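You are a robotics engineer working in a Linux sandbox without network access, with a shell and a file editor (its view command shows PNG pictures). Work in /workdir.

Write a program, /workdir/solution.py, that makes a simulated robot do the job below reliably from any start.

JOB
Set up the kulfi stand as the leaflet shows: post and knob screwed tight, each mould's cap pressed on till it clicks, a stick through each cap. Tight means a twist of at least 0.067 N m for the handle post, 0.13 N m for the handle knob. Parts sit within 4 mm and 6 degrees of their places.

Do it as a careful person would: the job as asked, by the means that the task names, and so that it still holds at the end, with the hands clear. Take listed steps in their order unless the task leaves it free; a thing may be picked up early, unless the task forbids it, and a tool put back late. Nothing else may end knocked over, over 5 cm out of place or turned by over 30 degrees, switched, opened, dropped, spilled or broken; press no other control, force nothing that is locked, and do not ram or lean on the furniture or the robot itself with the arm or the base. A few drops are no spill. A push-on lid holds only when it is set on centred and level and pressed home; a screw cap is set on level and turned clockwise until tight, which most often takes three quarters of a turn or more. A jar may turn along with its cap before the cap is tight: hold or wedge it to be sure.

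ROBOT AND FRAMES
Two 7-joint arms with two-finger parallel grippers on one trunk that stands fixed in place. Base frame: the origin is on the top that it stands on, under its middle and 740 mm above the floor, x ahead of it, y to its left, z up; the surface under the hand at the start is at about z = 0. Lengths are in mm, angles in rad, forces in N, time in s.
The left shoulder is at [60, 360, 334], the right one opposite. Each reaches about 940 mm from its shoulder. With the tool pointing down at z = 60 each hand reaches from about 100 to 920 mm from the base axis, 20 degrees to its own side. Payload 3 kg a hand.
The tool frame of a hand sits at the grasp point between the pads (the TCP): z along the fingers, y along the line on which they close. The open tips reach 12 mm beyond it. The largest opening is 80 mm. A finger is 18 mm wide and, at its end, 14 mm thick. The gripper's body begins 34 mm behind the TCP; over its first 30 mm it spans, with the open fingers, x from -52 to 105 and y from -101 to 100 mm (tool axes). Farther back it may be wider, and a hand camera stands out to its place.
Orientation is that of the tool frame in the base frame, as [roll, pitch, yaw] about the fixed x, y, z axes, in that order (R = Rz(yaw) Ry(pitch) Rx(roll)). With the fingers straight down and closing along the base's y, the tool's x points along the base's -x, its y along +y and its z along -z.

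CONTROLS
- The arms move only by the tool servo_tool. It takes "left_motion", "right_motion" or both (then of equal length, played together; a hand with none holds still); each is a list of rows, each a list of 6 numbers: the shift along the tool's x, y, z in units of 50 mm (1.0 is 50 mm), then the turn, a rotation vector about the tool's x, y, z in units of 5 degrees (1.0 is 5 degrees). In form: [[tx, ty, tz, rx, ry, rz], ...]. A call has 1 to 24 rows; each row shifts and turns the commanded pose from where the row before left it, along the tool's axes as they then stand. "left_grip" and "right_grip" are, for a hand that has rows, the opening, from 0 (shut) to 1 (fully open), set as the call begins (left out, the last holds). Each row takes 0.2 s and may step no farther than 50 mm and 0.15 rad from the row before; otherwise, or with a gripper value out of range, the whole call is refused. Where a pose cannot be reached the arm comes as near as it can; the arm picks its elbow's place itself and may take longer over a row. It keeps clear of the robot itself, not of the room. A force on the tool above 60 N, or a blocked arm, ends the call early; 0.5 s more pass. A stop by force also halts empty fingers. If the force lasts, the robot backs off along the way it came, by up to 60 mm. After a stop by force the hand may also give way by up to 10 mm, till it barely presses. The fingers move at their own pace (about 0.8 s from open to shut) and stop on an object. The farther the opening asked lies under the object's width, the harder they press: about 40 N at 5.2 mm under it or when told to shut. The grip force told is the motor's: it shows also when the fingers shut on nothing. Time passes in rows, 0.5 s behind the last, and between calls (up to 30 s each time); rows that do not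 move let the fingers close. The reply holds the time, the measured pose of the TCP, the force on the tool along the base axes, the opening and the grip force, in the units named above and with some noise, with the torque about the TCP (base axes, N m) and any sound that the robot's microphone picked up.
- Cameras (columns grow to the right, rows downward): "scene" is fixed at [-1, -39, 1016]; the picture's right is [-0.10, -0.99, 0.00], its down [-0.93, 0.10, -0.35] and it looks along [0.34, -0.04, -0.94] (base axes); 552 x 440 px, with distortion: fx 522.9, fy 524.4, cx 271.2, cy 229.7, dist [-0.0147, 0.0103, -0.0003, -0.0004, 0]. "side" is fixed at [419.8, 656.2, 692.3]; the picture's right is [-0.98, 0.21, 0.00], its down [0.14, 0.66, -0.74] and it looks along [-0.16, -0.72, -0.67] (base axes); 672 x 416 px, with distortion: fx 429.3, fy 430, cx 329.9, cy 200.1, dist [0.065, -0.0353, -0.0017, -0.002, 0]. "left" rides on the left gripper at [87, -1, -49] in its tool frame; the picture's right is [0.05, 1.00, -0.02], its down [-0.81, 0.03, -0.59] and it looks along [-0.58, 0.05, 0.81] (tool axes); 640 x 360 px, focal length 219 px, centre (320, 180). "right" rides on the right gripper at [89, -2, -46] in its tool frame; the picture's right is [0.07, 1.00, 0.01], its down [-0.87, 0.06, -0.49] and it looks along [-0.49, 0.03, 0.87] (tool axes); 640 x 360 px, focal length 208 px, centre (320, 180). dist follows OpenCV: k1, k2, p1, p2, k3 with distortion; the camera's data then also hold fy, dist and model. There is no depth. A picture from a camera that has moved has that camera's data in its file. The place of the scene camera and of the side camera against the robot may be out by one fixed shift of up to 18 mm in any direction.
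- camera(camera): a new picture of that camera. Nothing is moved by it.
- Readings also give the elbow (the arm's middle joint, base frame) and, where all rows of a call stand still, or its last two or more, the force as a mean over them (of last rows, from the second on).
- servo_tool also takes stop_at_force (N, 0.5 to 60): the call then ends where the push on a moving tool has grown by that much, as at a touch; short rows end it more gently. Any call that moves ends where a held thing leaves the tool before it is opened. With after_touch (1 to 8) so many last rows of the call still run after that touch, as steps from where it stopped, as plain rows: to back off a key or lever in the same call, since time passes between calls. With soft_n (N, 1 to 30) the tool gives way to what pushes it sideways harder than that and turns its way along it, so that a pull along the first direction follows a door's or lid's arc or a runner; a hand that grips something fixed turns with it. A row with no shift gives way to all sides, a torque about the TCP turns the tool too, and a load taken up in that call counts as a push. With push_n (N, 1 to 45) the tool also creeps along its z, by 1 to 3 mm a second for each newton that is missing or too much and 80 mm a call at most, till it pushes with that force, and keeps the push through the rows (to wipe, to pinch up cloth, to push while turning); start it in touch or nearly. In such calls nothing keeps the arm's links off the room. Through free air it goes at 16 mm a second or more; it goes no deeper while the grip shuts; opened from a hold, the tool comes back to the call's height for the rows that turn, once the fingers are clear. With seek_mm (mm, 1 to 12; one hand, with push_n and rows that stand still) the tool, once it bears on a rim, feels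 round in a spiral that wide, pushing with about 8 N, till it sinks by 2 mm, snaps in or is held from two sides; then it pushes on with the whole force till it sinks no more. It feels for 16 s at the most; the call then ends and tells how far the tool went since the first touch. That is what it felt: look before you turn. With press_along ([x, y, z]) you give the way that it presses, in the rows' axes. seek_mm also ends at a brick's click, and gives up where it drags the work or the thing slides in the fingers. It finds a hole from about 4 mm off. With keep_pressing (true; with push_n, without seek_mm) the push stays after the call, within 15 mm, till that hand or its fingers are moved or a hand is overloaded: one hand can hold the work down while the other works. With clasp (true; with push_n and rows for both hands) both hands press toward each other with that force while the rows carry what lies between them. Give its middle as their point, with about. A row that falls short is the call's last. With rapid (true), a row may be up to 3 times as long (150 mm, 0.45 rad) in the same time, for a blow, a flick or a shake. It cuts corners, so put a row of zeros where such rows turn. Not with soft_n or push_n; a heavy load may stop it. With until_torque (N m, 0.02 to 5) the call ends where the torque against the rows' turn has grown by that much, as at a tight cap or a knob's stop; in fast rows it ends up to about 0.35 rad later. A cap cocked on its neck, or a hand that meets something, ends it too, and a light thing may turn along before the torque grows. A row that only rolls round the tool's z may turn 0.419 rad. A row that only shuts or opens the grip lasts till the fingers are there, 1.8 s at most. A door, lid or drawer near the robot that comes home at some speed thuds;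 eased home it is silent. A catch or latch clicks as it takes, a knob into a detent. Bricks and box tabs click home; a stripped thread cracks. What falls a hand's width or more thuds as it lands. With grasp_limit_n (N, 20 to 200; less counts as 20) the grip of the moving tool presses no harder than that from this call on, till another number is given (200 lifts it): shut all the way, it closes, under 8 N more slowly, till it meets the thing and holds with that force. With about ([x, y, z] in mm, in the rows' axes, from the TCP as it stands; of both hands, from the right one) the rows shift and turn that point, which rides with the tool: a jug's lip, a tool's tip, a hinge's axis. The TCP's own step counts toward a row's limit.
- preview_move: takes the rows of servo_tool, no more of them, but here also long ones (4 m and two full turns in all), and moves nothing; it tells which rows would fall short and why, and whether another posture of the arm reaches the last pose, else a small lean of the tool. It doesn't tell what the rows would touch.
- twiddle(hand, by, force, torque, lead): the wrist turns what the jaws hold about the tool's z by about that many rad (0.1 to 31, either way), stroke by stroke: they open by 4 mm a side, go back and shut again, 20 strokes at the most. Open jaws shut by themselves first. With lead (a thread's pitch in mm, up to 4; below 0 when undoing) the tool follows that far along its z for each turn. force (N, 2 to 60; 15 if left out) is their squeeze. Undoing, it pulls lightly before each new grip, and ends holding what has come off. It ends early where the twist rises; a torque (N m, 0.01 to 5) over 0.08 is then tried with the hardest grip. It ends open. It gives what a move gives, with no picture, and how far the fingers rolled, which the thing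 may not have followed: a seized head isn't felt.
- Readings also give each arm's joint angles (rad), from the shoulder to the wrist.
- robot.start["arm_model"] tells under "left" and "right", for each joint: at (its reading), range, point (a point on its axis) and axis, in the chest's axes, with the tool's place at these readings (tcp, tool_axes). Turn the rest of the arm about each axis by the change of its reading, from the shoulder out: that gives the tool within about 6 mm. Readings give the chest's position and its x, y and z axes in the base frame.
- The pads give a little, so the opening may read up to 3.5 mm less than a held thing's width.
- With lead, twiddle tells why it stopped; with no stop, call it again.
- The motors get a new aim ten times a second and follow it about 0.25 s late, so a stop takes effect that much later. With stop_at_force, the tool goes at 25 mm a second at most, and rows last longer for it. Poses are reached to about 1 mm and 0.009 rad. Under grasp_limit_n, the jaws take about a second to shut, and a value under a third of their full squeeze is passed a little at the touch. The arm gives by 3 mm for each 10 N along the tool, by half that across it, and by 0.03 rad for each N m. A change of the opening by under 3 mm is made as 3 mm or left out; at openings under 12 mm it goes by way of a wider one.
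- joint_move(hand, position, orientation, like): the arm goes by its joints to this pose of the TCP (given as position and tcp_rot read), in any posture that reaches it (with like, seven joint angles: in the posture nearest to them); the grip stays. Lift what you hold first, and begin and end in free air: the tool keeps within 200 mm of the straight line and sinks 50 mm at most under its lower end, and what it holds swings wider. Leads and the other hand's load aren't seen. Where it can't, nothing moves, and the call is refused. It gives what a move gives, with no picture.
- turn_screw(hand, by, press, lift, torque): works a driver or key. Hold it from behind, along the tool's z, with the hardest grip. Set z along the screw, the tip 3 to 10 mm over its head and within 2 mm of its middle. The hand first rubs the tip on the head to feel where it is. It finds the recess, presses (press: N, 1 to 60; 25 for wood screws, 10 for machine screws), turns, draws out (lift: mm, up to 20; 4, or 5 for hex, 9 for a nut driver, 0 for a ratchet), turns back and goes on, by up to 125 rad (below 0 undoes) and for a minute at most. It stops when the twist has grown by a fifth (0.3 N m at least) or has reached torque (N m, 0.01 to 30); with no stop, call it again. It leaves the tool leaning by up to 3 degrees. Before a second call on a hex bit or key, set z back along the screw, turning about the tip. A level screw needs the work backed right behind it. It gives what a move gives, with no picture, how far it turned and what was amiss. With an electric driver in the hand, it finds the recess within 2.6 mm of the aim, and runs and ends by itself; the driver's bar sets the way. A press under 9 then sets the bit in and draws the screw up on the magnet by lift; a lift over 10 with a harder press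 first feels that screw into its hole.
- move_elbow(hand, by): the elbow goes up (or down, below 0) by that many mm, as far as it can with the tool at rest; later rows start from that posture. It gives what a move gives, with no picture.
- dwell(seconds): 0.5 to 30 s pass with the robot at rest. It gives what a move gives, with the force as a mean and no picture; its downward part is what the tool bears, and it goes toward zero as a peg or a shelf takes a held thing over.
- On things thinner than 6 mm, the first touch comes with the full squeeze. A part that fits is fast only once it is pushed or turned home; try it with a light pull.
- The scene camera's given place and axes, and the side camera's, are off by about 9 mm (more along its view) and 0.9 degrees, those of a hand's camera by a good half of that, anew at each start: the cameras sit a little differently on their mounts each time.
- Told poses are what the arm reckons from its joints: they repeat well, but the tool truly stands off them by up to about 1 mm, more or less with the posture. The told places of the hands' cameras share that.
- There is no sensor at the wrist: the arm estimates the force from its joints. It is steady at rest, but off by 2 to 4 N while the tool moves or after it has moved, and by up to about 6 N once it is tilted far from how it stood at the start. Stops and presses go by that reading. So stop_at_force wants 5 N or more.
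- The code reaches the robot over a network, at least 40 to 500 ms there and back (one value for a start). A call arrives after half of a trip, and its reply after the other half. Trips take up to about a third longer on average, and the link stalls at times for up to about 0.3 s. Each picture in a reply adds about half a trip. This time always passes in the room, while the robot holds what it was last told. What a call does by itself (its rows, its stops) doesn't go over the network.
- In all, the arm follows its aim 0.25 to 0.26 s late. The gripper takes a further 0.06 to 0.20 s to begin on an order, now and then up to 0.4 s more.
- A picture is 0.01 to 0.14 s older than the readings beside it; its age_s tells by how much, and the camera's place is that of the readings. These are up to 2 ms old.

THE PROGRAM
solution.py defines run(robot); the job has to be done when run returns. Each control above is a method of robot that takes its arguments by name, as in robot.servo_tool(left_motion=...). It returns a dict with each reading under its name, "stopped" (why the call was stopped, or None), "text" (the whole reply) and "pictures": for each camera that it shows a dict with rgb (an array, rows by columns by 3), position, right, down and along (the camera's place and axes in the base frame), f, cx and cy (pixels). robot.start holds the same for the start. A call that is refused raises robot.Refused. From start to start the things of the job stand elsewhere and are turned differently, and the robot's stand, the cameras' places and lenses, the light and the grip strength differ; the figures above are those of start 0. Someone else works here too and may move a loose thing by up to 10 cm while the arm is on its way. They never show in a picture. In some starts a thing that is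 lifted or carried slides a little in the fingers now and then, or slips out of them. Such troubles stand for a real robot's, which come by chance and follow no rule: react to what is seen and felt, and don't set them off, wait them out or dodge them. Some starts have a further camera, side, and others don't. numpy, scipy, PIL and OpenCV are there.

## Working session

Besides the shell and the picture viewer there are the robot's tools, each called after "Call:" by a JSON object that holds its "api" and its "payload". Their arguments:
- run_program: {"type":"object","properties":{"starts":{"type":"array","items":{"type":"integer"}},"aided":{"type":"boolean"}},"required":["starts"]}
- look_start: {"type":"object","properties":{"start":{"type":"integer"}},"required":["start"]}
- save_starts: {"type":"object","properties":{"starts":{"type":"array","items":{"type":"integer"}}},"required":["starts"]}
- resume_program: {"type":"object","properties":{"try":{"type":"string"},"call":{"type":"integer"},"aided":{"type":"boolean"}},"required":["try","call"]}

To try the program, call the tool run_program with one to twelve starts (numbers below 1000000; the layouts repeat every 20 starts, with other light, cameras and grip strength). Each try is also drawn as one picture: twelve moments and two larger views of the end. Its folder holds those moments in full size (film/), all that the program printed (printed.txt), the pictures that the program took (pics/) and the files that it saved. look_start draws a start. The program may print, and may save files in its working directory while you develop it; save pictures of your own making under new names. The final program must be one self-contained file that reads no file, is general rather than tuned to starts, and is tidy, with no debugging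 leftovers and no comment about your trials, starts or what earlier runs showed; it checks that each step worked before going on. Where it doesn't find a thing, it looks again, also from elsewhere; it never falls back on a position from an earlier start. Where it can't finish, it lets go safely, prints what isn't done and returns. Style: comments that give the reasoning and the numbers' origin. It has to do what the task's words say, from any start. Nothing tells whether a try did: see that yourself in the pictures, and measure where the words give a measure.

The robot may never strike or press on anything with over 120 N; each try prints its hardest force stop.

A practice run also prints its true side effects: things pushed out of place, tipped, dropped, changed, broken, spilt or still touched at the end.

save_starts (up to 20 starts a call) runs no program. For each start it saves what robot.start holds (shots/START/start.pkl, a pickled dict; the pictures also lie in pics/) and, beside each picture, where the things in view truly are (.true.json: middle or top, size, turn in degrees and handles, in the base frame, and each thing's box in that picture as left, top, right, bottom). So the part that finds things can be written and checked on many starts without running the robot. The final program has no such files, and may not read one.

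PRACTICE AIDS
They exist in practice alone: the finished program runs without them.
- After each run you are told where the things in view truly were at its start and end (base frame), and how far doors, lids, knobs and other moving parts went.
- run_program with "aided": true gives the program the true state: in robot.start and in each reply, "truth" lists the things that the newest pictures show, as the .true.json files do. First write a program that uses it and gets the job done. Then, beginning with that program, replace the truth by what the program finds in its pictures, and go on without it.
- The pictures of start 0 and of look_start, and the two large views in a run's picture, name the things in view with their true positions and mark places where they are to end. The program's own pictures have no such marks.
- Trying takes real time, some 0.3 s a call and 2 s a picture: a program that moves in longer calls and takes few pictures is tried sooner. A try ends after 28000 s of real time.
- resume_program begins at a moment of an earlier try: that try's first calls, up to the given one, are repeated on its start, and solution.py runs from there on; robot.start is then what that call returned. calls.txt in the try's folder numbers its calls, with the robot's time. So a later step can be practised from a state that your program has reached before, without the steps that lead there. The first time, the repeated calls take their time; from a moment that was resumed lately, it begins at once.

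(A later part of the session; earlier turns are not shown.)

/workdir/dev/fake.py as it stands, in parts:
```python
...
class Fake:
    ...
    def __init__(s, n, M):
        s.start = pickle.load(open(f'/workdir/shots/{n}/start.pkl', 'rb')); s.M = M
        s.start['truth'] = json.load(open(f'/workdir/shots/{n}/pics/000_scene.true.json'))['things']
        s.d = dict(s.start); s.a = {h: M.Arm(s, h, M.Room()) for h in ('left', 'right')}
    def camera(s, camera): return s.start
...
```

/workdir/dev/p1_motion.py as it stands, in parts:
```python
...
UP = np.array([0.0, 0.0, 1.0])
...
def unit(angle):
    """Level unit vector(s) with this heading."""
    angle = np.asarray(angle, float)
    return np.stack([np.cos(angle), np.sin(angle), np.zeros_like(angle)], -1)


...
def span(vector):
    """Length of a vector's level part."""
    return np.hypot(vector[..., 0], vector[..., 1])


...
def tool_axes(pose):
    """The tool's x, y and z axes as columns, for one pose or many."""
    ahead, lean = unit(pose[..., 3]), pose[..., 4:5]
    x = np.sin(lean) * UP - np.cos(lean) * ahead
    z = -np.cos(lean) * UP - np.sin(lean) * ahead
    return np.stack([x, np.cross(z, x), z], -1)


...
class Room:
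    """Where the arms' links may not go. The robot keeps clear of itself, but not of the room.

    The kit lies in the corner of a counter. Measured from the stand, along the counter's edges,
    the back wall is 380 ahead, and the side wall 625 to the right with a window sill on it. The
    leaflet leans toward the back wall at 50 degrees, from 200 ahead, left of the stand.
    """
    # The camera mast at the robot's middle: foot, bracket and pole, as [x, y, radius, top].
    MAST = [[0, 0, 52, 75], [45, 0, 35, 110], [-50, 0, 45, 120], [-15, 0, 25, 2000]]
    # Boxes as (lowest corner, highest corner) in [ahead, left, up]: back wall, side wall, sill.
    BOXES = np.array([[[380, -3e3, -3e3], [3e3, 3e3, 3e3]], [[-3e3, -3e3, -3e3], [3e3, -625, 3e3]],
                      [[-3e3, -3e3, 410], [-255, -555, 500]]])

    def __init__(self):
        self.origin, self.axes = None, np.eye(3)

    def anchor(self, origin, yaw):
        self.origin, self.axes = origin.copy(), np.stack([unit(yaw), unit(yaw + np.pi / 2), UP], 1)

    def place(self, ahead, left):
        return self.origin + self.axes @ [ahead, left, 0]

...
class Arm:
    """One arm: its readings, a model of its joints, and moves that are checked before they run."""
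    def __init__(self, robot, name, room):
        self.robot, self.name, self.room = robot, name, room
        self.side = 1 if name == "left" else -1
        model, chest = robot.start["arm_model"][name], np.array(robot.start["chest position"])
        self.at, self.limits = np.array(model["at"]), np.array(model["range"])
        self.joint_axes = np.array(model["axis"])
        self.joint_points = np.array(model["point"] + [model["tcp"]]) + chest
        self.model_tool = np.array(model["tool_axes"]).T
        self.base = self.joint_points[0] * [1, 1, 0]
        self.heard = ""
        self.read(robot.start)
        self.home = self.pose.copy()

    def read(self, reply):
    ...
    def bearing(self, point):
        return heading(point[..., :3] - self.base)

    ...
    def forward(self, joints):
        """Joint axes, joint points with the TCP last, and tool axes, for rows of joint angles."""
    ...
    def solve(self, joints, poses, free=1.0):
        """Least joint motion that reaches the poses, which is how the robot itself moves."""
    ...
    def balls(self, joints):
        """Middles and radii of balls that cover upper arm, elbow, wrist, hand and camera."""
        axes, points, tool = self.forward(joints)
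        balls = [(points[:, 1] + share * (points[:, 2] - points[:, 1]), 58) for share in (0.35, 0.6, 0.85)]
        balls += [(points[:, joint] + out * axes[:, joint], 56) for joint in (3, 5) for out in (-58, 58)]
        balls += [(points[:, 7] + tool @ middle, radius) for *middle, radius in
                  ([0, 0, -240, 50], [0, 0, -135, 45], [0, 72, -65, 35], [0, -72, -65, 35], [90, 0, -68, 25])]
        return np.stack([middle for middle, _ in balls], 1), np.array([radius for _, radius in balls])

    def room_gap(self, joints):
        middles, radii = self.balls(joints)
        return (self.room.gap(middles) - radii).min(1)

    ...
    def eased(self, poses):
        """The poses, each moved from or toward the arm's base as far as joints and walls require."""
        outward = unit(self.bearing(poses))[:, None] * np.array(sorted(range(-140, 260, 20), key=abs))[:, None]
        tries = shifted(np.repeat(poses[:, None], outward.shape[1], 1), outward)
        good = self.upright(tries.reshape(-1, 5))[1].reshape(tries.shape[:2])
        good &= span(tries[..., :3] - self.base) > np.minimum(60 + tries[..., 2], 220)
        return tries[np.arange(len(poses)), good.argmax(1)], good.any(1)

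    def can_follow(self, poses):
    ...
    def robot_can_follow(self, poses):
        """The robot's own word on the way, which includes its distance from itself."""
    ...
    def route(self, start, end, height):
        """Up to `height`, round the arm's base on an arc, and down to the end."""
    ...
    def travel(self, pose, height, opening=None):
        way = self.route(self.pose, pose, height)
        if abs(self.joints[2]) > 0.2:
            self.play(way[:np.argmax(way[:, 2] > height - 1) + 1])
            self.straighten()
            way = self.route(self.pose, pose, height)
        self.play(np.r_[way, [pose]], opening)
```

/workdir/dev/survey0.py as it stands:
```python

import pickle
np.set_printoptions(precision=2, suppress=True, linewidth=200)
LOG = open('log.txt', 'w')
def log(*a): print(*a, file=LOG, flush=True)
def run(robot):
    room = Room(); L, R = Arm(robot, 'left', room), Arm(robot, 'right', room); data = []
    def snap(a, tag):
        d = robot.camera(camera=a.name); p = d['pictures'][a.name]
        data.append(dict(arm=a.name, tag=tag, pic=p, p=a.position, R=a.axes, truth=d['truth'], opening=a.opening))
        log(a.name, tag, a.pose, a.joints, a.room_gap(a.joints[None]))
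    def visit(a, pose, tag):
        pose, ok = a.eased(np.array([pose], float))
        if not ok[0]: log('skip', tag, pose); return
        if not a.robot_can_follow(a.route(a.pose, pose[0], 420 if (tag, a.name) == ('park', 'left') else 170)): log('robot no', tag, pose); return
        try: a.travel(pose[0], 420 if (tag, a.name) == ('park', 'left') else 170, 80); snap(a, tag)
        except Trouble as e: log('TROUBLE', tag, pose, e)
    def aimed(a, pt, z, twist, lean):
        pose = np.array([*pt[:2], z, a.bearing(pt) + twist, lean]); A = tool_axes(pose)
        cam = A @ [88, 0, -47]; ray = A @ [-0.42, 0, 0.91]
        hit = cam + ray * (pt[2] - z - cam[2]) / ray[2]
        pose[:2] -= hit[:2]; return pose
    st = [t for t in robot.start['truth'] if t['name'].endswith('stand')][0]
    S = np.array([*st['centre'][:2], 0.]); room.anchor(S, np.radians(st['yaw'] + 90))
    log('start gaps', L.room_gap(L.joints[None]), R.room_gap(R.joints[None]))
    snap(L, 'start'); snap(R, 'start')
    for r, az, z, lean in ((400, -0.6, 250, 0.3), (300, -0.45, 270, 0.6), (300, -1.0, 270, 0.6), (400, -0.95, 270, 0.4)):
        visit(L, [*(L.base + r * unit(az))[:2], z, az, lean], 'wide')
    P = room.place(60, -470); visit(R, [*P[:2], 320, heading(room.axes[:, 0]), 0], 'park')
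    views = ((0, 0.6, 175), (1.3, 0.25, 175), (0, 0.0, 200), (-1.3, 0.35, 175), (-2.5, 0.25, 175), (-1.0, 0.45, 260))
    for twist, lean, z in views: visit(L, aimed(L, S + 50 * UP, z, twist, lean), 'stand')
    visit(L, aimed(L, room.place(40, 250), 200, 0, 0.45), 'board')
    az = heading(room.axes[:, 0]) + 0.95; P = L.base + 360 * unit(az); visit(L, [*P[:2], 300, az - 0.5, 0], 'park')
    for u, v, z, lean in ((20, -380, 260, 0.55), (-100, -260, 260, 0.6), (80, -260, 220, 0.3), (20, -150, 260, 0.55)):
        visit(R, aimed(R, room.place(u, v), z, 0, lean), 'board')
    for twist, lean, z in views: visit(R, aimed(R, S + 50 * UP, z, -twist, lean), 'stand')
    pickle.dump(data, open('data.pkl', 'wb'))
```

View /workdir/v/m2.png

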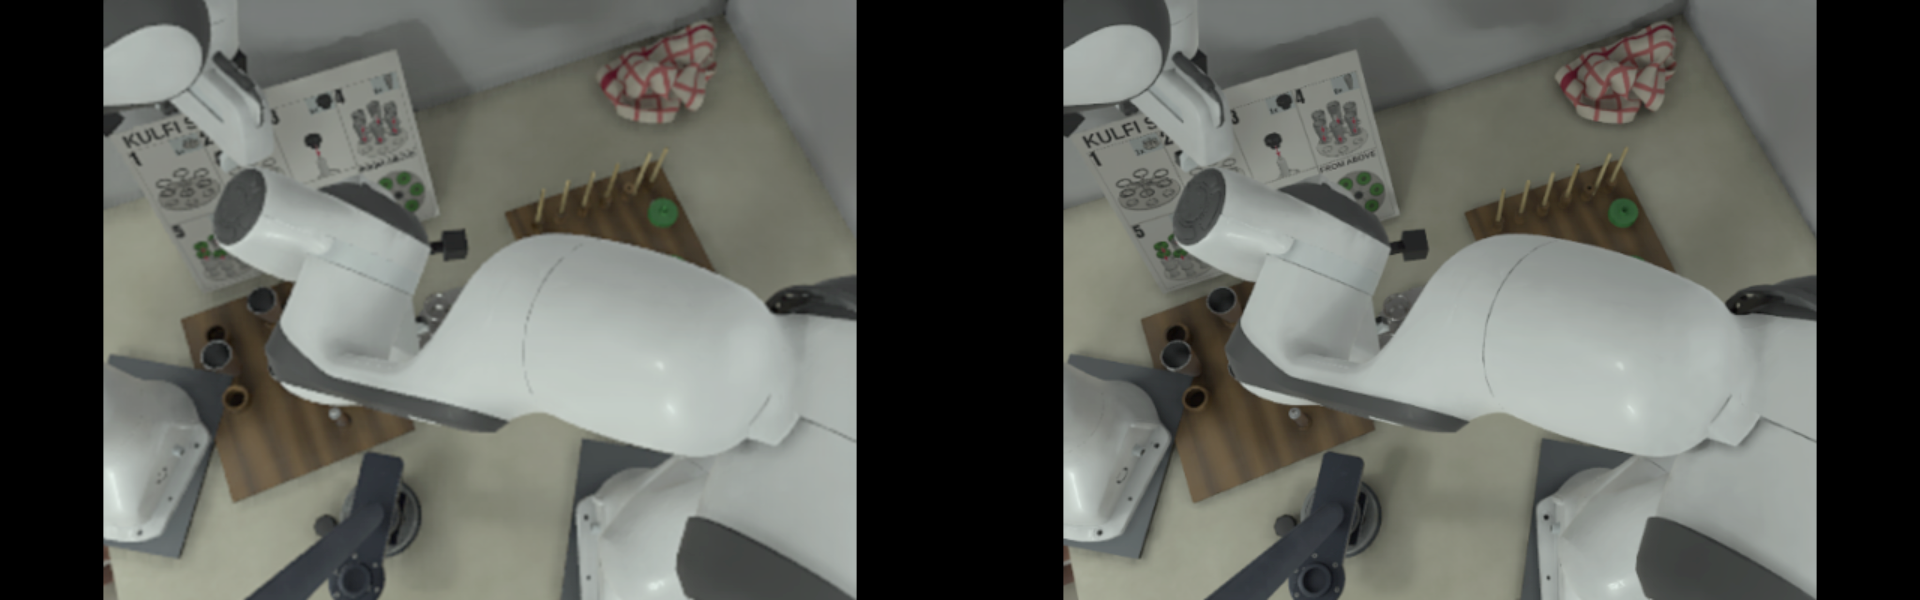

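```bash
cd /workdir; ls shots/35/pics shots/15/pics shots/55/pics runs/027_start35; grep -n "blocked" -B2 -A1 runs/027_start35/calls.txt | cut -c1-300; python3 - <<'E'
import json,glob
for n in (15,35,55,8,3,0):
    for f in glob.glob(f'/workdir/shots/{n}/pics/000_side.json'):
        d=json.load(open(f)); print(n,d['position'],d['along'])
for n in (35,):
  for c in ('scene','side','left','right'):
    try:
      for t in json.load(open(f'/workdir/shots/{n}/pics/000_{c}.true.json'))['things']:
        if 'kulfi' not in t['name'] and 'handle' not in t['name']: print(c,t)
    except Exception as e: print(e)
E
```

```text
runs/027_start35:
calls.txt
data.pkl
film
film.png
log.txt
pics
printed.txt
solution.py

shots/15/pics:
000_left.json
000_left.png
000_left.true.json
000_right.json
000_right.png
000_right.true.json
000_scene.json
000_scene.png
000_scene.true.json
000_side.json
000_side.png
000_side.true.json

shots/35/pics:
000_left.json
000_left.png
000_left.true.json
000_right.json
000_right.png
000_right.true.json
000_scene.json
000_scene.png
000_scene.true.json
000_side.json
000_side.png
000_side.true.json

shots/55/pics:
000_left.json
000_left.png
000_left.true.json
000_right.json
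000_right.png
000_right.true.json
000_scene.json
000_scene.png
000_scene.true.json
000_side.json
000_side.png
000_side.true.json
15 [-221.5, 333.6, 826.4] [0.4994, -0.4576, -0.7357]
35 [-549.8, 387.2, 1036.6] [0.5654, -0.446, -0.6939]
55 [-540.9, 65.2, 662.5] [0.7865, -0.2436, -0.5676]
8 [-306.4, 555.9, 1068.1] [0.4718, -0.5029, -0.7242]
3 [-273.1, 450.6, 1117.9] [0.3749, -0.5638, -0.7359]
0 [419.8, 656.2, 692.3] [-0.1563, -0.7245, -0.6713]
```

View /workdir/runs/027_start35/film.png

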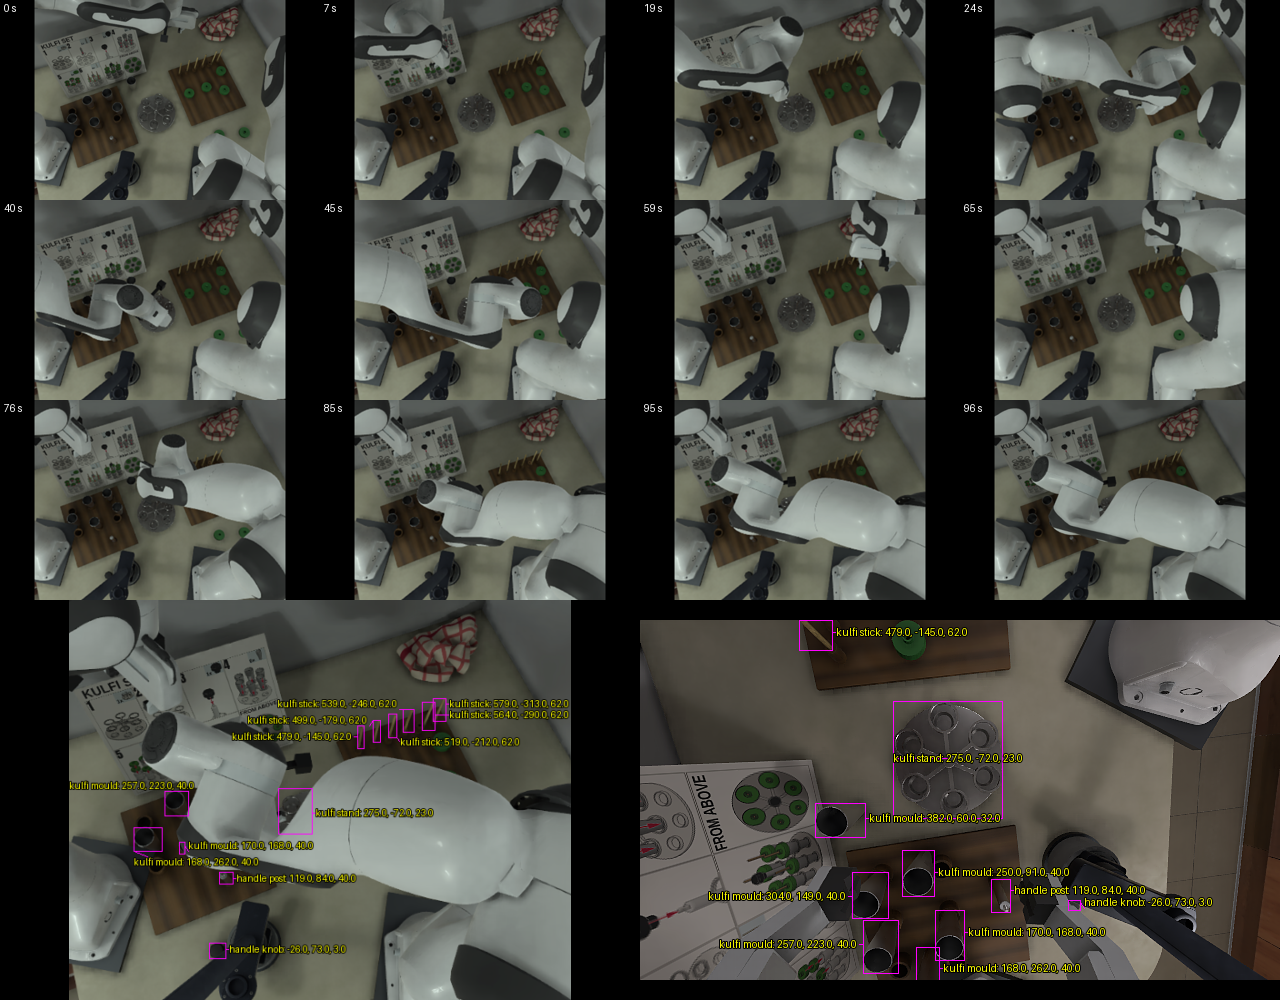

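```bash
cd /workdir; python3 - <<'E'
import cv2,numpy as np
ims=[cv2.imread(f'shots/{n}/pics/000_side.png') for n in (35,55)]
ims=[cv2.resize(i,(int(i.shape[1]*520/i.shape[0]),520)) for i in ims]
cv2.imwrite('v/m2.png',(255*(np.hstack(ims)/255.)**0.7).astype(np.uint8))
E
```

```text
(no output)
```

View /workdir/v/m2.png

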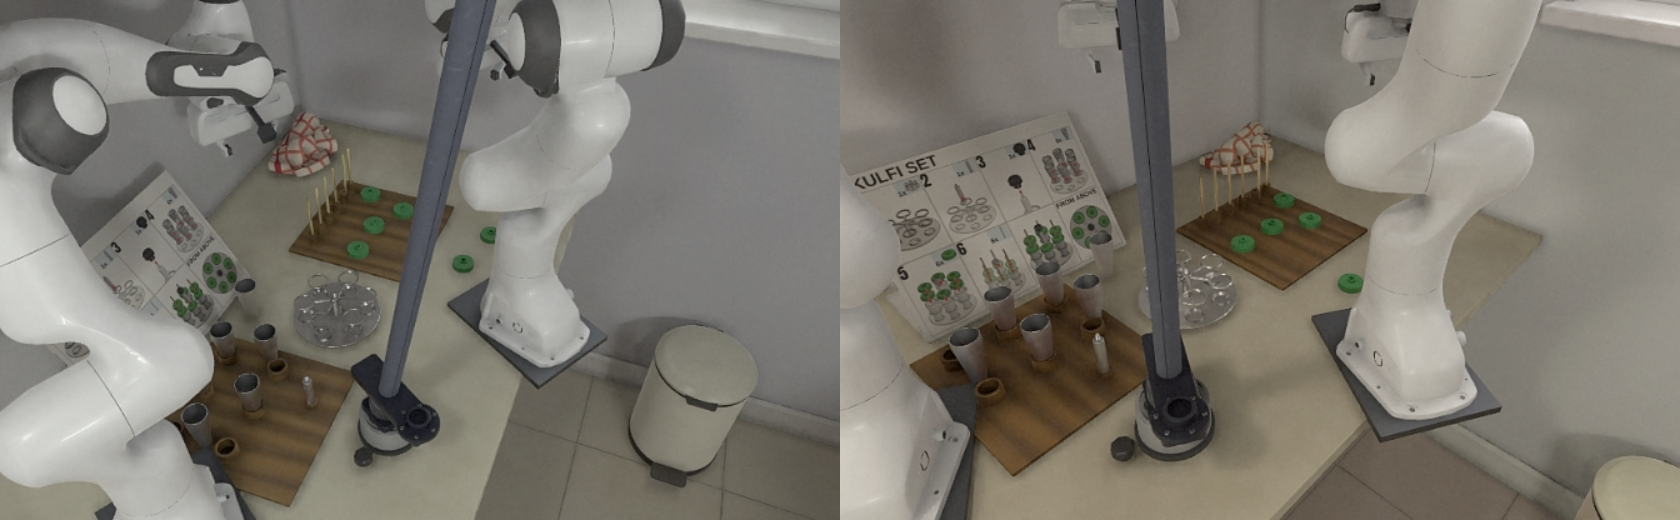

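```bash
mkdir -p /tmp/w; cd /tmp/w; sed -n 48,62p /workdir/runs/027_start35/calls.txt | cut -c1-200; cat /workdir/runs/027_start26/pics/005_left.json; cat > t.py <<'E'
import sys; sys.path.insert(0,'/workdir/dev')
import numpy as np, fake, p1_motion as M
np.set_printoptions(precision=0,suppress=True)
r=fake.Fake(35,M); room=M.Room(); L=M.Arm(r,'left',room)
st=[t for t in r.start['truth'] if t['name'].endswith('stand')][0]
room.anchor(np.array([*st['centre'][:2],0.]),np.radians(st['yaw']+90))
print(L.joint_points, L.joint_axes)
L.pose=np.array([214.2,108.6,200.3,-1.02,0.45]); q=np.array([[1.04,-0.28,-0.02,2.71,-0.01,1.17,0.01]])
way=L.route(L.pose,np.array([88.68,718.76,300.,0.99,0.]),420)
for i,p in enumerate(way[:16]):
    q,_=L.solve(q,p[None]); ax,pt,_=L.forward(q); ax=ax[0];pt=pt[0]
    c=pt[5]-ax[4]*((pt[5]-pt[3])@ax[4]); d=(pt[5]-c)/np.linalg.norm(pt[5]-c)
    print(i+1,p[:3],[(x-room.origin)@room.axes for x in (c+40*d,c+160*d,pt[5])])
E
python3 t.py
```

```text
48 56.7 s preview_move
49 59.1 s servo_tool
50 59.3 s camera
51 59.6 s preview_move
52 61.8 s servo_tool
53 62.0 s camera
54 62.4 s preview_move
55 63.3 s servo_tool
56 64.7 s joint_move
57 66.8 s servo_tool
58 67.0 s camera
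59 67.4 s preview_move
60 70.0 s servo_tool
61 70.2 s camera
62 70.5 s preview_move
{"position": [334.6, 171.6, 317.8], "right": [0.4784, 0.8772, 0.0401], "down": [0.8372, -0.4694, 0.2806], "along": [0.2649, -0.1007, -0.959], "f": 240.4, "cx": 320.0, "cy": 180.0, "age_s": 0.034}[[ 60. 360. 334.]
 [ 60. 360. 334.]
 [232. 373. 598.]
 [277. 309. 572.]
 [503.   5. 468.]
 [503.   5. 468.]
 [548. -71. 361.]
 [548. -71. 261.]] [[ 0.  0. -1.]
 [-0.  1.  0.]
 [-1. -0. -1.]
 [ 1.  1. -0.]
 [-0.  1.  0.]
 [ 1.  1.  0.]
 [-0.  0.  1.]]
1 [214. 109. 237.] [array([ 41., 430., 693.]), array([ 41., 341., 612.]), array([ 42., 175., 462.])]
2 [214. 109. 274.] [array([ 41., 454., 699.]), array([ 41., 357., 629.]), array([ 42., 175., 498.])]
3 [214. 109. 310.] [array([ 41., 474., 705.]), array([ 41., 370., 646.]), array([ 42., 175., 535.])]
4 [214. 109. 347.] [array([ 41., 490., 710.]), array([ 41., 380., 662.]), array([ 42., 175., 571.])]
5 [214. 109. 383.] [array([ 41., 502., 715.]), array([ 41., 388., 678.]), array([ 42., 175., 608.])]
6 [214. 109. 420.] [array([ 41., 511., 720.]), array([ 41., 394., 694.]), array([ 42., 175., 645.])]
7 [241. 124. 420.] [array([ 47., 514., 720.]), array([ 57., 397., 694.]), array([ 74., 179., 645.])]
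8 [267. 142. 420.] [array([ 53., 518., 719.]), array([ 71., 402., 693.]), array([106., 186., 645.])]
9 [290. 163. 420.] [array([ 59., 523., 718.]), array([ 86., 409., 692.]), array([136., 196., 645.])]
10 [312. 187. 420.] [array([ 63., 530., 717.]), array([ 99., 418., 692.]), array([166., 209., 645.])]
11 [331. 213. 420.] [array([ 67., 538., 715.]), array([111., 429., 691.]), array([194., 226., 645.])]
12 [347. 241. 420.] [array([ 70., 547., 713.]), array([122., 442., 689.]), array([220., 246., 644.])]
13 [361. 271. 420.] [array([ 71., 558., 711.]), array([131., 456., 688.]), array([244., 268., 644.])]
14 [352. 306. 420.] [array([ 61., 587., 701.]), array([127., 489., 681.]), array([252., 307., 644.])]
15 [338. 338. 420.] [array([ 47., 615., 689.]), array([119., 521., 673.]), array([254., 345., 643.])]
16 [322. 367. 420.] [array([ 28., 641., 675.]), array([106., 550., 663.]), array([251., 381., 642.])]
```

```bash
cd /workdir; python3 - <<'E'
s=open('dev/p1_motion.py').read()
s=s.replace('''    # Boxes as (lowest corner, highest corner) in [ahead, left, up]: back wall, side wall, sill.
    BOXES = np.array([[[380, -3e3, -3e3], [3e3, 3e3, 3e3]], [[-3e3, -3e3, -3e3], [3e3, -625, 3e3]],
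                      [[-3e3, -3e3, 410], [-255, -555, 500]]])''','''    # Boxes as (lowest corner, highest corner) in [ahead, left, up].
    BOXES = np.array([[[380, -3e3, -3e3], [3e3, 3e3, 3e3]],      # back wall
                      [[85, -3e3, 735], [3e3, 3e3, 3e3]],        # shelf on it
                      [[240, -3e3, 640], [3e3, 3e3, 3e3]],       # room for the shelf's brackets
                      [[-3e3, -3e3, -3e3], [3e3, -625, 3e3]],    # side wall
                      [[-3e3, -3e3, 410], [-255, -555, 500]]])   # window sill''')
s=s.replace('''        balls += [(points[:, 7] + tool @ middle''','''        balls += [(points[:, 5] - back * axes[:, 4] * self.forearm_sense, 60) for back in (340, 230)]
        balls += [(points[:, 7] + tool @ middle''')
s=s.replace("cover upper arm, elbow, wrist","cover upper arm, elbow, forearm, wrist")
s=s.replace('''        self.heard = ""
''','''        self.forearm_sense = np.sign(self.joint_axes[4] @ (self.joint_points[5] - self.joint_points[3]))
        self.heard = ""
''')
open('dev/p1_motion.py','w').write(s)
open('dev/survey0.py','w').write('''

import pickle
np.set_printoptions(precision=2, suppress=True, linewidth=200)
LOG = open('log.txt', 'w')
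def log(*a): print(*a, file=LOG, flush=True)
def run(robot):
    room = Room(); L, R = Arm(robot, 'left', room), Arm(robot, 'right', room); data = []
    def snap(a, tag):
        d = robot.camera(camera=a.name); p = d['pictures'][a.name]
        data.append(dict(arm=a.name, tag=tag, pic=p, p=a.position, R=a.axes, truth=d['truth'], opening=a.opening, q=a.joints))
        log(a.name, tag, a.pose, a.joints, a.room_gap(a.joints[None]))
    def visit(a, pose, tag):
        pose, ok = a.eased(np.array([pose], float))
        if not ok[0]: log('skip', tag, pose); return
        way = a.route(a.pose, pose[0], 170)
        if not a.can_follow(way): log('model no', tag, pose); return
        if not a.robot_can_follow(way): log('robot no', tag, pose); return
        try: a.travel(pose[0], 170, 80); snap(a, tag); return True
        except Trouble as e: log('TROUBLE', tag, pose, e)
    def aimed(a, pt, z, twist, lean):
        pose = np.array([*pt[:2], z, a.bearing(pt) + twist, lean]); A = tool_axes(pose)
        cam = A @ [88, 0, -47]; ray = A @ [-0.42, 0, 0.91]
        hit = cam + ray * (pt[2] - z - cam[2]) / ray[2]
        pose[:2] -= hit[:2]; return pose
    def polar(a, r, az, z, lean): return np.array([*(a.base + r * unit(az))[:2], z, az, lean])
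    def park(a):
        poses, ok = a.eased(np.array([polar(a, r, a.side * az, 300, 0.2) for az in np.arange(-0.6, 1.3, 0.2) for r in (300, 440, 580)]))
        poses = poses[ok]
        far = np.min([span(a.base + f * (poses[:, :3] - a.base) - S) + 150 * (1 - f) for f in (0.33, 0.66, 1)], 0)
        for k in np.argsort(-np.minimum(far, 460) + 0.05 * span(poses - a.pose))[:8]:
            if visit(a, poses[k], 'park'): log('far', far[k]); return
    st = [t for t in robot.start['truth'] if t['name'].endswith('stand')][0]
    S = np.array([*st['centre'][:2], 0.]); room.anchor(S, np.radians(st['yaw'] + 90))
    log('start gaps', L.room_gap(L.joints[None]), R.room_gap(R.joints[None]))
    for r, az, z, lean in ((400, -0.6, 250, 0.3), (300, -0.45, 270, 0.6), (300, -1.0, 270, 0.6), (400, -0.95, 270, 0.4)):
        visit(L, polar(L, r, az, z, lean), 'wide')
    park(R)
    views = ((0, 0.6, 175), (1.3, 0.25, 175), (0, 0.0, 200), (-1.3, 0.35, 175), (-2.5, 0.25, 175), (-1.0, 0.45, 260))
    for twist, lean, z in views: visit(L, aimed(L, S + 50 * UP, z, twist, lean), 'stand')
    for u, v in ((-160, 300), (-60, 180), (60, 220), (40, 360)): visit(L, aimed(L, room.place(u, v), 240, 0, 0.55), 'board')
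    park(L)
    for u, v, z, lean in ((20, -380, 260, 0.55), (-100, -260, 260, 0.6), (80, -260, 220, 0.3), (20, -150, 260, 0.55)):
        visit(R, aimed(R, room.place(u, v), z, 0, lean), 'board')
    for twist, lean, z in views: visit(R, aimed(R, S + 50 * UP, z, -twist, lean), 'stand')
    pickle.dump(data, open('data.pkl', 'wb'))
''')
E
cat dev/p1_motion.py dev/survey0.py > solution.py; cd /tmp/w; cat > t.py <<'E'
import sys; sys.path.insert(0,'/workdir/dev'); sys.path.insert(0,'/workdir')
import numpy as np, fake, solution as M
for n in range(20):
    out=[]
    M.log=lambda *a: out.append(' '.join(map(str,a)))
    M.run(fake.Fake(n,M))
    print(n,[o[:60] for o in out if o.split()[0] not in('left','right') or 'park' in o], 'wide gap',min(float(o.split('[')[-1][:-1]) for o in out if o.startswith('left wide')))
E
time python3 t.py | sed 's/  */ /g'
```

```text
0 ['start gaps [1.55] [55.35]', 'right park [ 307.6 -529.39 300. -0.6 0.2 ] [-0.62 ', 'far 500.37309665990455', 'left park [491.23 447.41 300. 0.2 0.2 ] [-0.05 -0.17 ', 'far 499.9157157989446'] wide gap 122.9
1 ['start gaps [118.93] [84.86]', 'right park [ 307.6 -529.39 300. -0.6 0.2 ] [-0.63 ', 'far 466.50866612634013', 'left park [500. 360. 300. -0. 0.2] [ 0.28 -0.18 -0.27', 'far 460.4921280543241'] wide gap 131.17
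2 ['start gaps [33.72] [42.14]', 'right park [ 336.22 -476.83 300. -0.4 0.2 ] [-0.49 ', 'far 493.38783078591405', 'left park [336.22 476.83 300. 0.4 0.2 ] [-0.26 -0.64 ', 'far 465.54196740663934'] wide gap 111.56
3 ['start gaps [9.7] [62.06]', 'right park [ 175.95 -658.15 300. -1.2 0.2 ] [-0.88 ', 'far 452.44712079093426', 'left park [491.23 272.69 300. -0.2 0.2 ] [ 0.35 -0.17 ', 'far 479.31957910615773'] wide gap 131.59
4 ['start gaps [61.37] [27.53]', 'right park [ 500. -360. 300. 0. 0.2] [-0.04 -0.17', 'far 516.8413683133347', 'left park [366.55 675.64 300. 0.8 0.2 ] [-0.61 -0.17 ', 'far 475.68698779483486'] wide gap 120.72
5 ['start gaps [33.12] [134.81]', 'right park [ 373.73 -574.76 300. -0.6 0.2 ] [-0.63 ', 'far 481.16267278802735', 'left park [500.1 359.8 300. 0. 0.2] [ 0.3 -0.18 -0.29', 'far 472.825602098702'] wide gap 132.39
6 ['start gaps [59.69] [14.01]', 'right park [ 589.54 -252.82 300. 0.2 0.2 ] [ 0.09 ', 'far 516.216872239306', 'left park [219.74 770. 300. 1.2 0.2 ] [-0.93 -0.18 ', 'far 473.76687507160966'] wide gap 115.38
7 ['start gaps [55.61] [57.98]', 'right park [ 357.22 -563.37 300. -0.6 0.2 ] [-0.62 ', 'far 491.75597847737896', 'left park [560.1 359.9 300. 0. 0.2] [ 0.28 0. -0.28', 'far 474.90520166659905'] wide gap 131.24
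8 ['start gaps [22.3] [146.03]', 'model no wide [[390.03 134.14 250. -0.6 0.3 ]]', 'right park [ 243.6 -646.1 300. -1. 0.2] [-0.72 -0.5 ', 'far 458.9670353915095', 'skip board [[ 3.44 45.81 240. -1.75 0.55]]', 'left park [359.9 360. 300. -0. 0.2] [ 0.3 -0.66 -0.28', 'far 492.1254006856383'] wide gap 33.91
9 ['start gaps [17.] [50.13]', 'right park [ 354.12 -419.5 300. -0.2 0.2 ] [-0.22 ', 'far 495.401008236577', 'left park [465.37 531.44 300. 0.4 0.2 ] [-0.3 -0.17 ', 'far 456.5332377761471'] wide gap 122.19
10 ['start gaps [79.35] [22.86]', 'right park [ 299.48 -461.25 300. -0.4 0.2 ] [-0.51 ', 'far 498.71346931893294', 'left park [465.27 531.34 300. 0.4 0.2 ] [-0.26 -0.17 ', 'far 487.13517072124625'] wide gap 131.88
11 ['start gaps [51.09] [1.15]', 'right park [ 460. -360.3 300. 0. 0.2] [ 0.02 -0.29', 'far 483.59806658008887', 'left park [423.15 608.14 300. 0.6 0.2 ] [-0.44 -0.18 ', 'far 466.44809181258285'] wide gap 131.77
12 ['start gaps [52.17] [114.61]', 'right park [ 423.15 -608.64 300. -0.6 0.2 ] [-0.51 ', 'far 470.92449822803576', 'left park [360. 359.8 300. -0. 0.2] [ 0.17 -0.64 -0.16', 'far 466.31924686849464'] wide gap 110.99
13 ['start gaps [55.16] [19.02]', 'right park [ 315.02 -411.75 300. -0.2 0.2 ] [-0.3 ', 'far 502.59238643998424', 'left park [423.35 608.34 300. 0.6 0.2 ] [-0.45 -0.17 ', 'far 467.9936853719753'] wide gap 128.45
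14 ['start gaps [46.04] [111.97]', 'right park [ 307.6 -529.39 300. -0.6 0.2 ] [-0.54 ', 'far 488.4144108786909', 'left park [354.02 419.6 300. 0.2 0.2 ] [ 0.13 -0.66 ', 'far 463.41788262866885'] wide gap 97.5
15 ['start gaps [22.27] [165.87]', 'model no wide [[274.59 213.29 250. -0.6 0.3 ]]', 'skip wide [[330.13 229.61 270. -0.45 0.6 ]]', 'right park [ 269.01 -575.11 300. -0.8 0.2 ] [-0.61 ', 'far 487.7864706236807', 'skip board [[-42.06 17.47 240. -1.86 0.55]]', 'model no park [[295.22 407.78 300. 0.2 0.2 ]]', 'model no park [[200.48 578.88 300. 1. 0.2 ]]', 'model no park [[168.71 639.71 300. 1.2 0.2 ]]', 'model no park [[168.71 639.71 300. 1.2 0.2 ]]', 'model no park [[320. 360.1 300. 0. 0.2]]', 'model no park [[354.02 300.5 300. -0.2 0.2 ]]', 'model no park [[354.02 300.5 300. -0.2 0.2 ]]', 'model no park [[336.32 243.27 300. -0.4 0.2 ]]'] wide gap 11.94
16 ['start gaps [16.86] [13.23]', 'right park [ 600.1 -360.1 300. 0. 0.2] [-0.02 0.12', 'far 543.0596102099827', 'left park [366.65 675.54 300. 0.8 0.2 ] [-0.6 -0.17 ', 'far 476.7605133546954'] wide gap 132.2
17 ['start gaps [22.52] [53.94]', 'right park [ 491.33 -447.31 300. -0.2 0.2 ] [-0.31 ', 'far 468.8060475960513', 'left park [491.33 447.51 300. 0.2 0.2 ] [-0.1 -0.17 ', 'far 474.95907080902714'] wide gap 118.59
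18 ['start gaps [22.39] [30.52]', 'right park [ 500. -360. 300. 0. 0.2] [-0.1 -0.17', 'far 492.966530304036', 'left park [423.15 608.44 300. 0.6 0.2 ] [-0.42 -0.17 ', 'far 473.1413817063349'] wide gap 129.86
19 ['start gaps [27.02] [97.1]', 'right park [ 317.9 -469.04 300. -0.4 0.2 ] [-0.4 ', 'far 497.13980270832326', 'left park [465.27 531.34 300. 0.4 0.2 ] [-0.24 -0.17 ', 'far 496.0873949257025'] wide gap 130.59
real	0m30.673s
user	0m30.505s
sys	0m0.218s
```

```bash
cd /tmp/w; cat > t.py <<'E'
import sys; sys.path.insert(0,'/workdir/dev')
import numpy as np, fake, p1_motion as M, re, pickle, cv2
np.set_printoptions(precision=0,suppress=True,linewidth=200)
r=fake.Fake(35,M); room=M.Room(); L=M.Arm(r,'left',room)
st=[t for t in r.start['truth'] if t['name'].endswith('stand')][0]
room.anchor(np.array([*st['centre'][:2],0.]),np.radians(st['yaw']+90))
for l in open('/workdir/runs/027_start35/log.txt'):
    if l.startswith('left wide') or l.startswith('left start'):
        q=np.array([[float(x) for x in re.findall(r'\[([^\]]*)\]',l)[1].split()]])
        m,rad=L.balls(q); loc=(m[0]-room.origin)@room.axes
        print([ (int(a[0]),int(a[2])) for a in loc[3:9]], L.room_gap(q))
ims=[]
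for n in range(20):
    p=pickle.load(open(f'/workdir/shots/{n}/start.pkl','rb'))['pictures']['scene']
    im=cv2.resize(p['rgb'][...,::-1],(368,280),interpolation=cv2.INTER_AREA); cv2.putText(im,str(n),(5,20),0,0.7,(0,255,255),2); ims.append(im)
    if n<4: print({k:v for k,v in p.items() if k!='rgb'},p['rgb'].shape)
cv2.imwrite('/workdir/v/m1.png',(255*(np.vstack([np.hstack(ims[i:i+5]) for i in range(0,20,5)])/255.)**0.75).astype(np.uint8))
E
python3 t.py
```

```text
[(148, 598), (249, 546), (178, 469), (294, 469), (238, 617), (238, 569)] [-38.]
[(-2, 658), (102, 659), (141, 471), (247, 471), (86, 692), (121, 621)] [-18.]
[(-11, 661), (85, 659), (179, 490), (277, 490), (83, 698), (130, 631)] [-24.]
[(-36, 657), (78, 662), (-11, 491), (104, 493), (22, 698), (30, 631)] [12.]
[(-23, 656), (92, 659), (9, 493), (124, 494), (40, 697), (48, 631)] [-2.]
{'position': array([  -1.,  -39., 1016.]), 'right': array([-0., -1.,  0.]), 'down': array([-1.,  0., -0.]), 'along': array([ 0., -0., -1.]), 'f': 522.9, 'cx': 271.2, 'cy': 229.7, 'fy': 524.4, 'dist': array([-0.,  0., -0., -0.,  0.]), 'model': 'radial', 'age_s': 0.056} (440, 552, 3)
{'position': array([  39., -130., 1003.]), 'right': array([ 0., -1.,  0.]), 'down': array([-1., -0., -0.]), 'along': array([ 0.,  0., -1.]), 'f': 544.5, 'cx': 268.7, 'cy': 213.7, 'fy': 542.3, 'dist': array([-0.,  0.,  0.,  0.,  0.]), 'model': 'radial', 'age_s': 0.042} (440, 552, 3)
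{'position': array([ -21., -152., 1084.]), 'right': array([ 0., -1.,  0.]), 'down': array([-1., -0., -0.]), 'along': array([ 0.,  0., -1.]), 'f': 462.9, 'cx': 260.3, 'cy': 228.5, 'fy': 461.6, 'dist': array([ 0., -0., -0.,  0.,  0.]), 'model': 'radial', 'age_s': 0.067} (440, 552, 3)
{'position': array([  67.,  -91., 1064.]), 'right': array([-0., -1.,  0.]), 'down': array([-1.,  0., -0.]), 'along': array([ 0., -0., -1.]), 'f': 555.9, 'cx': 282.9, 'cy': 212.6, 'fy': 555.2, 'dist': array([ 0., -0., -0., -0.,  0.]), 'model': 'radial', 'age_s': 0.044} (440, 552, 3)
```

View /workdir/v/m1.png

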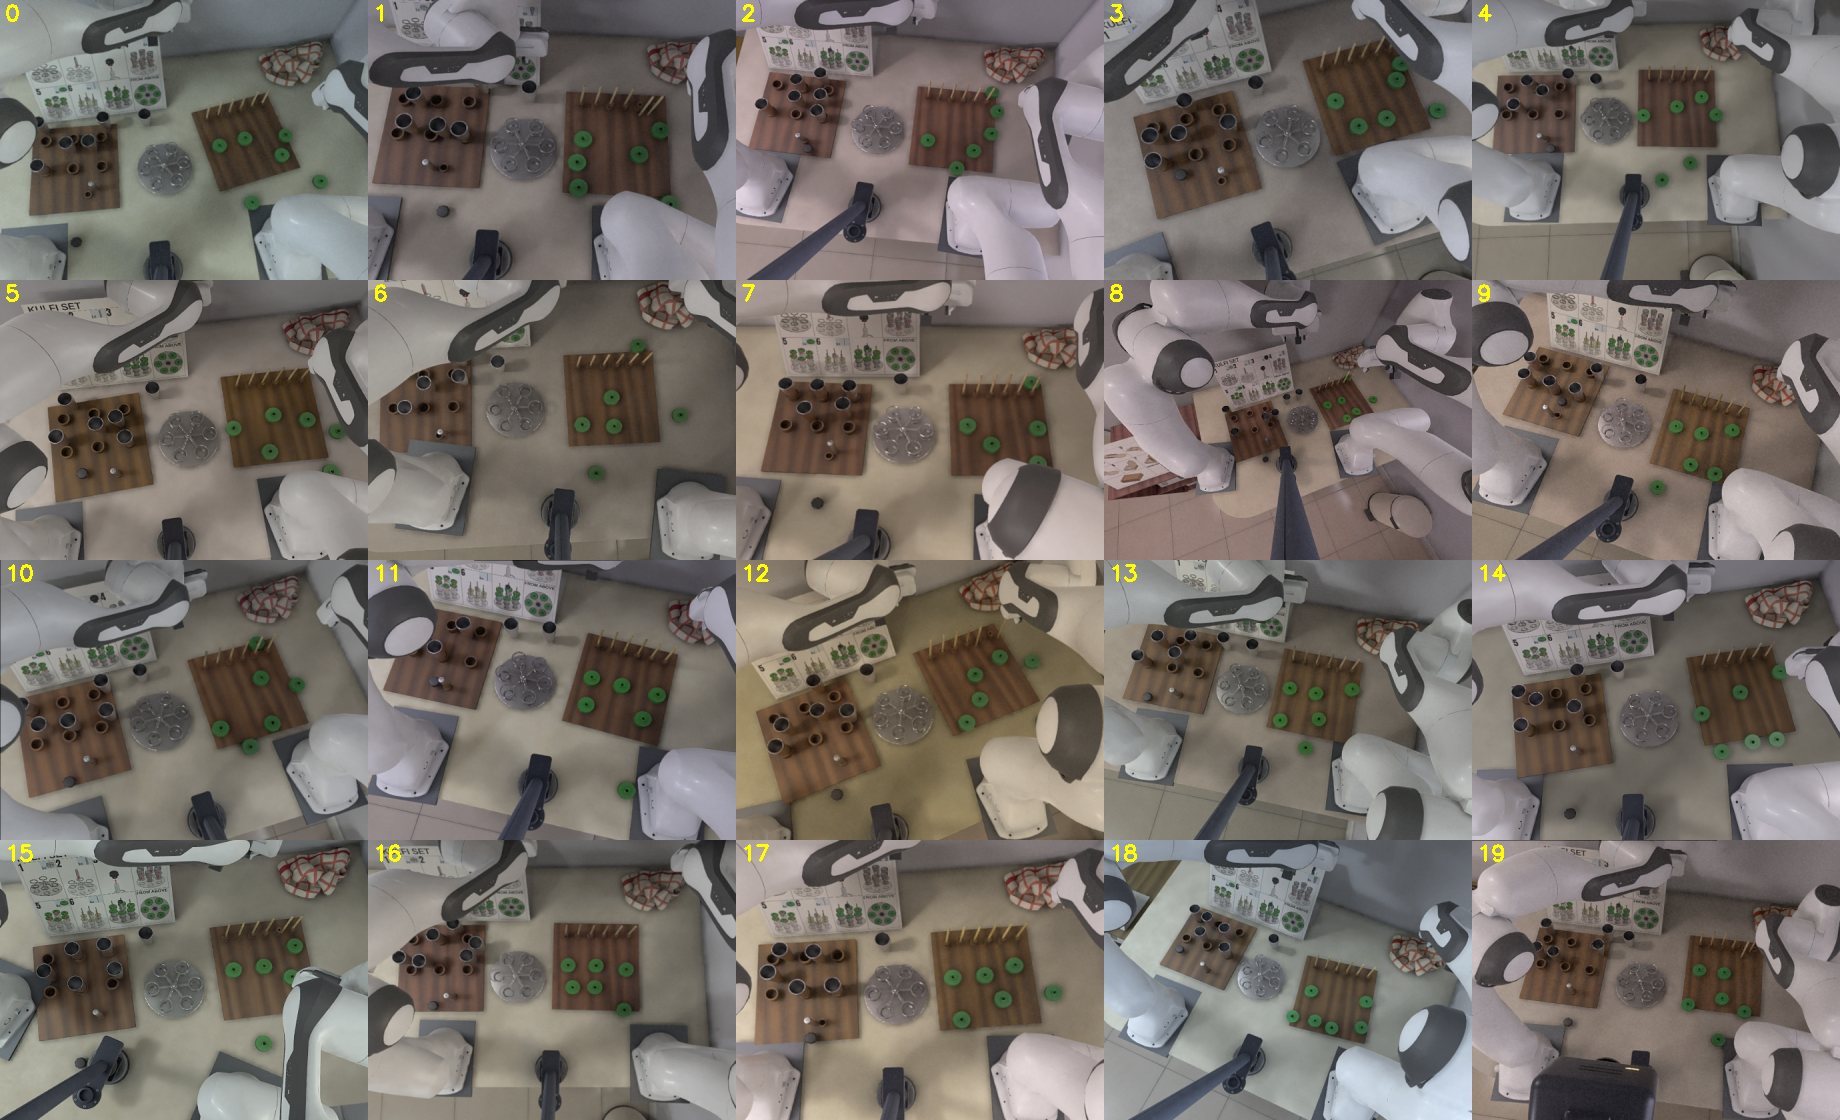

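```bash
cd /workdir; sed -i 's/\[\[85, -3e3, 735\]/[[85, -3e3, 770]/; s/\[\[240, -3e3, 640\]/[[240, -3e3, 675]/' dev/p1_motion.py; cat dev/p1_motion.py dev/survey0.py > solution.py; cd /tmp/w; cat > t.py <<'E'
import sys; sys.path.insert(0,'/workdir/dev'); sys.path.insert(0,'/workdir')
import numpy as np, fake, solution as M
for n in (8,15,35):
    out=[]
    M.log=lambda *a: out.append(' '.join(map(str,a)))
    M.run(fake.Fake(n,M))
    print(n,[o[:60] for o in out if o.split()[0] not in('left','right') or 'park' in o], 'wide gap',min(float(o.split('[')[-1][:-1]) for o in out if o.startswith('left wide')))
E
python3 t.py | sed 's/  */ /g'
```

```text
8 ['start gaps [22.3] [178.53]', 'right park [ 243.6 -646.1 300. -1. 0.2] [-0.72 -0.5 ', 'far 458.9670353915095', 'skip board [[ 3.44 45.81 240. -1.75 0.55]]', 'left park [359.9 360. 300. 0. 0.2] [ 0.44 -0.69 -0.41', 'far 492.1254006856383'] wide gap 46.89
15 ['start gaps [48.99] [165.87]', 'right park [ 269.01 -575.11 300. -0.8 0.2 ] [-0.61 ', 'far 487.7864706236807', 'skip board [[-42.06 17.47 240. -1.86 0.55]]', 'left park [295.22 407.78 300. 0.2 0.2 ] [ 0.31 -0.97 ', 'far 480.20635952507536'] wide gap 15.91
Traceback (most recent call last):
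  File "/tmp/w/t.py", line 7, in <module>
    print(n,[o[:60] for o in out if o.split()[0] not in('left','right') or 'park' in o], 'wide gap',min(float(o.split('[')[-1][:-1]) for o in out if o.startswith('left wide')))
                                                                                                    ~~~^^^^^^^^^^^^^^^^^^^^^^^^^^^^^^^^^^^^^^^^^^^^^^^^^^^^^^^^^^^^^^^^^^^^^^^^
ValueError: min() iterable argument is empty
```

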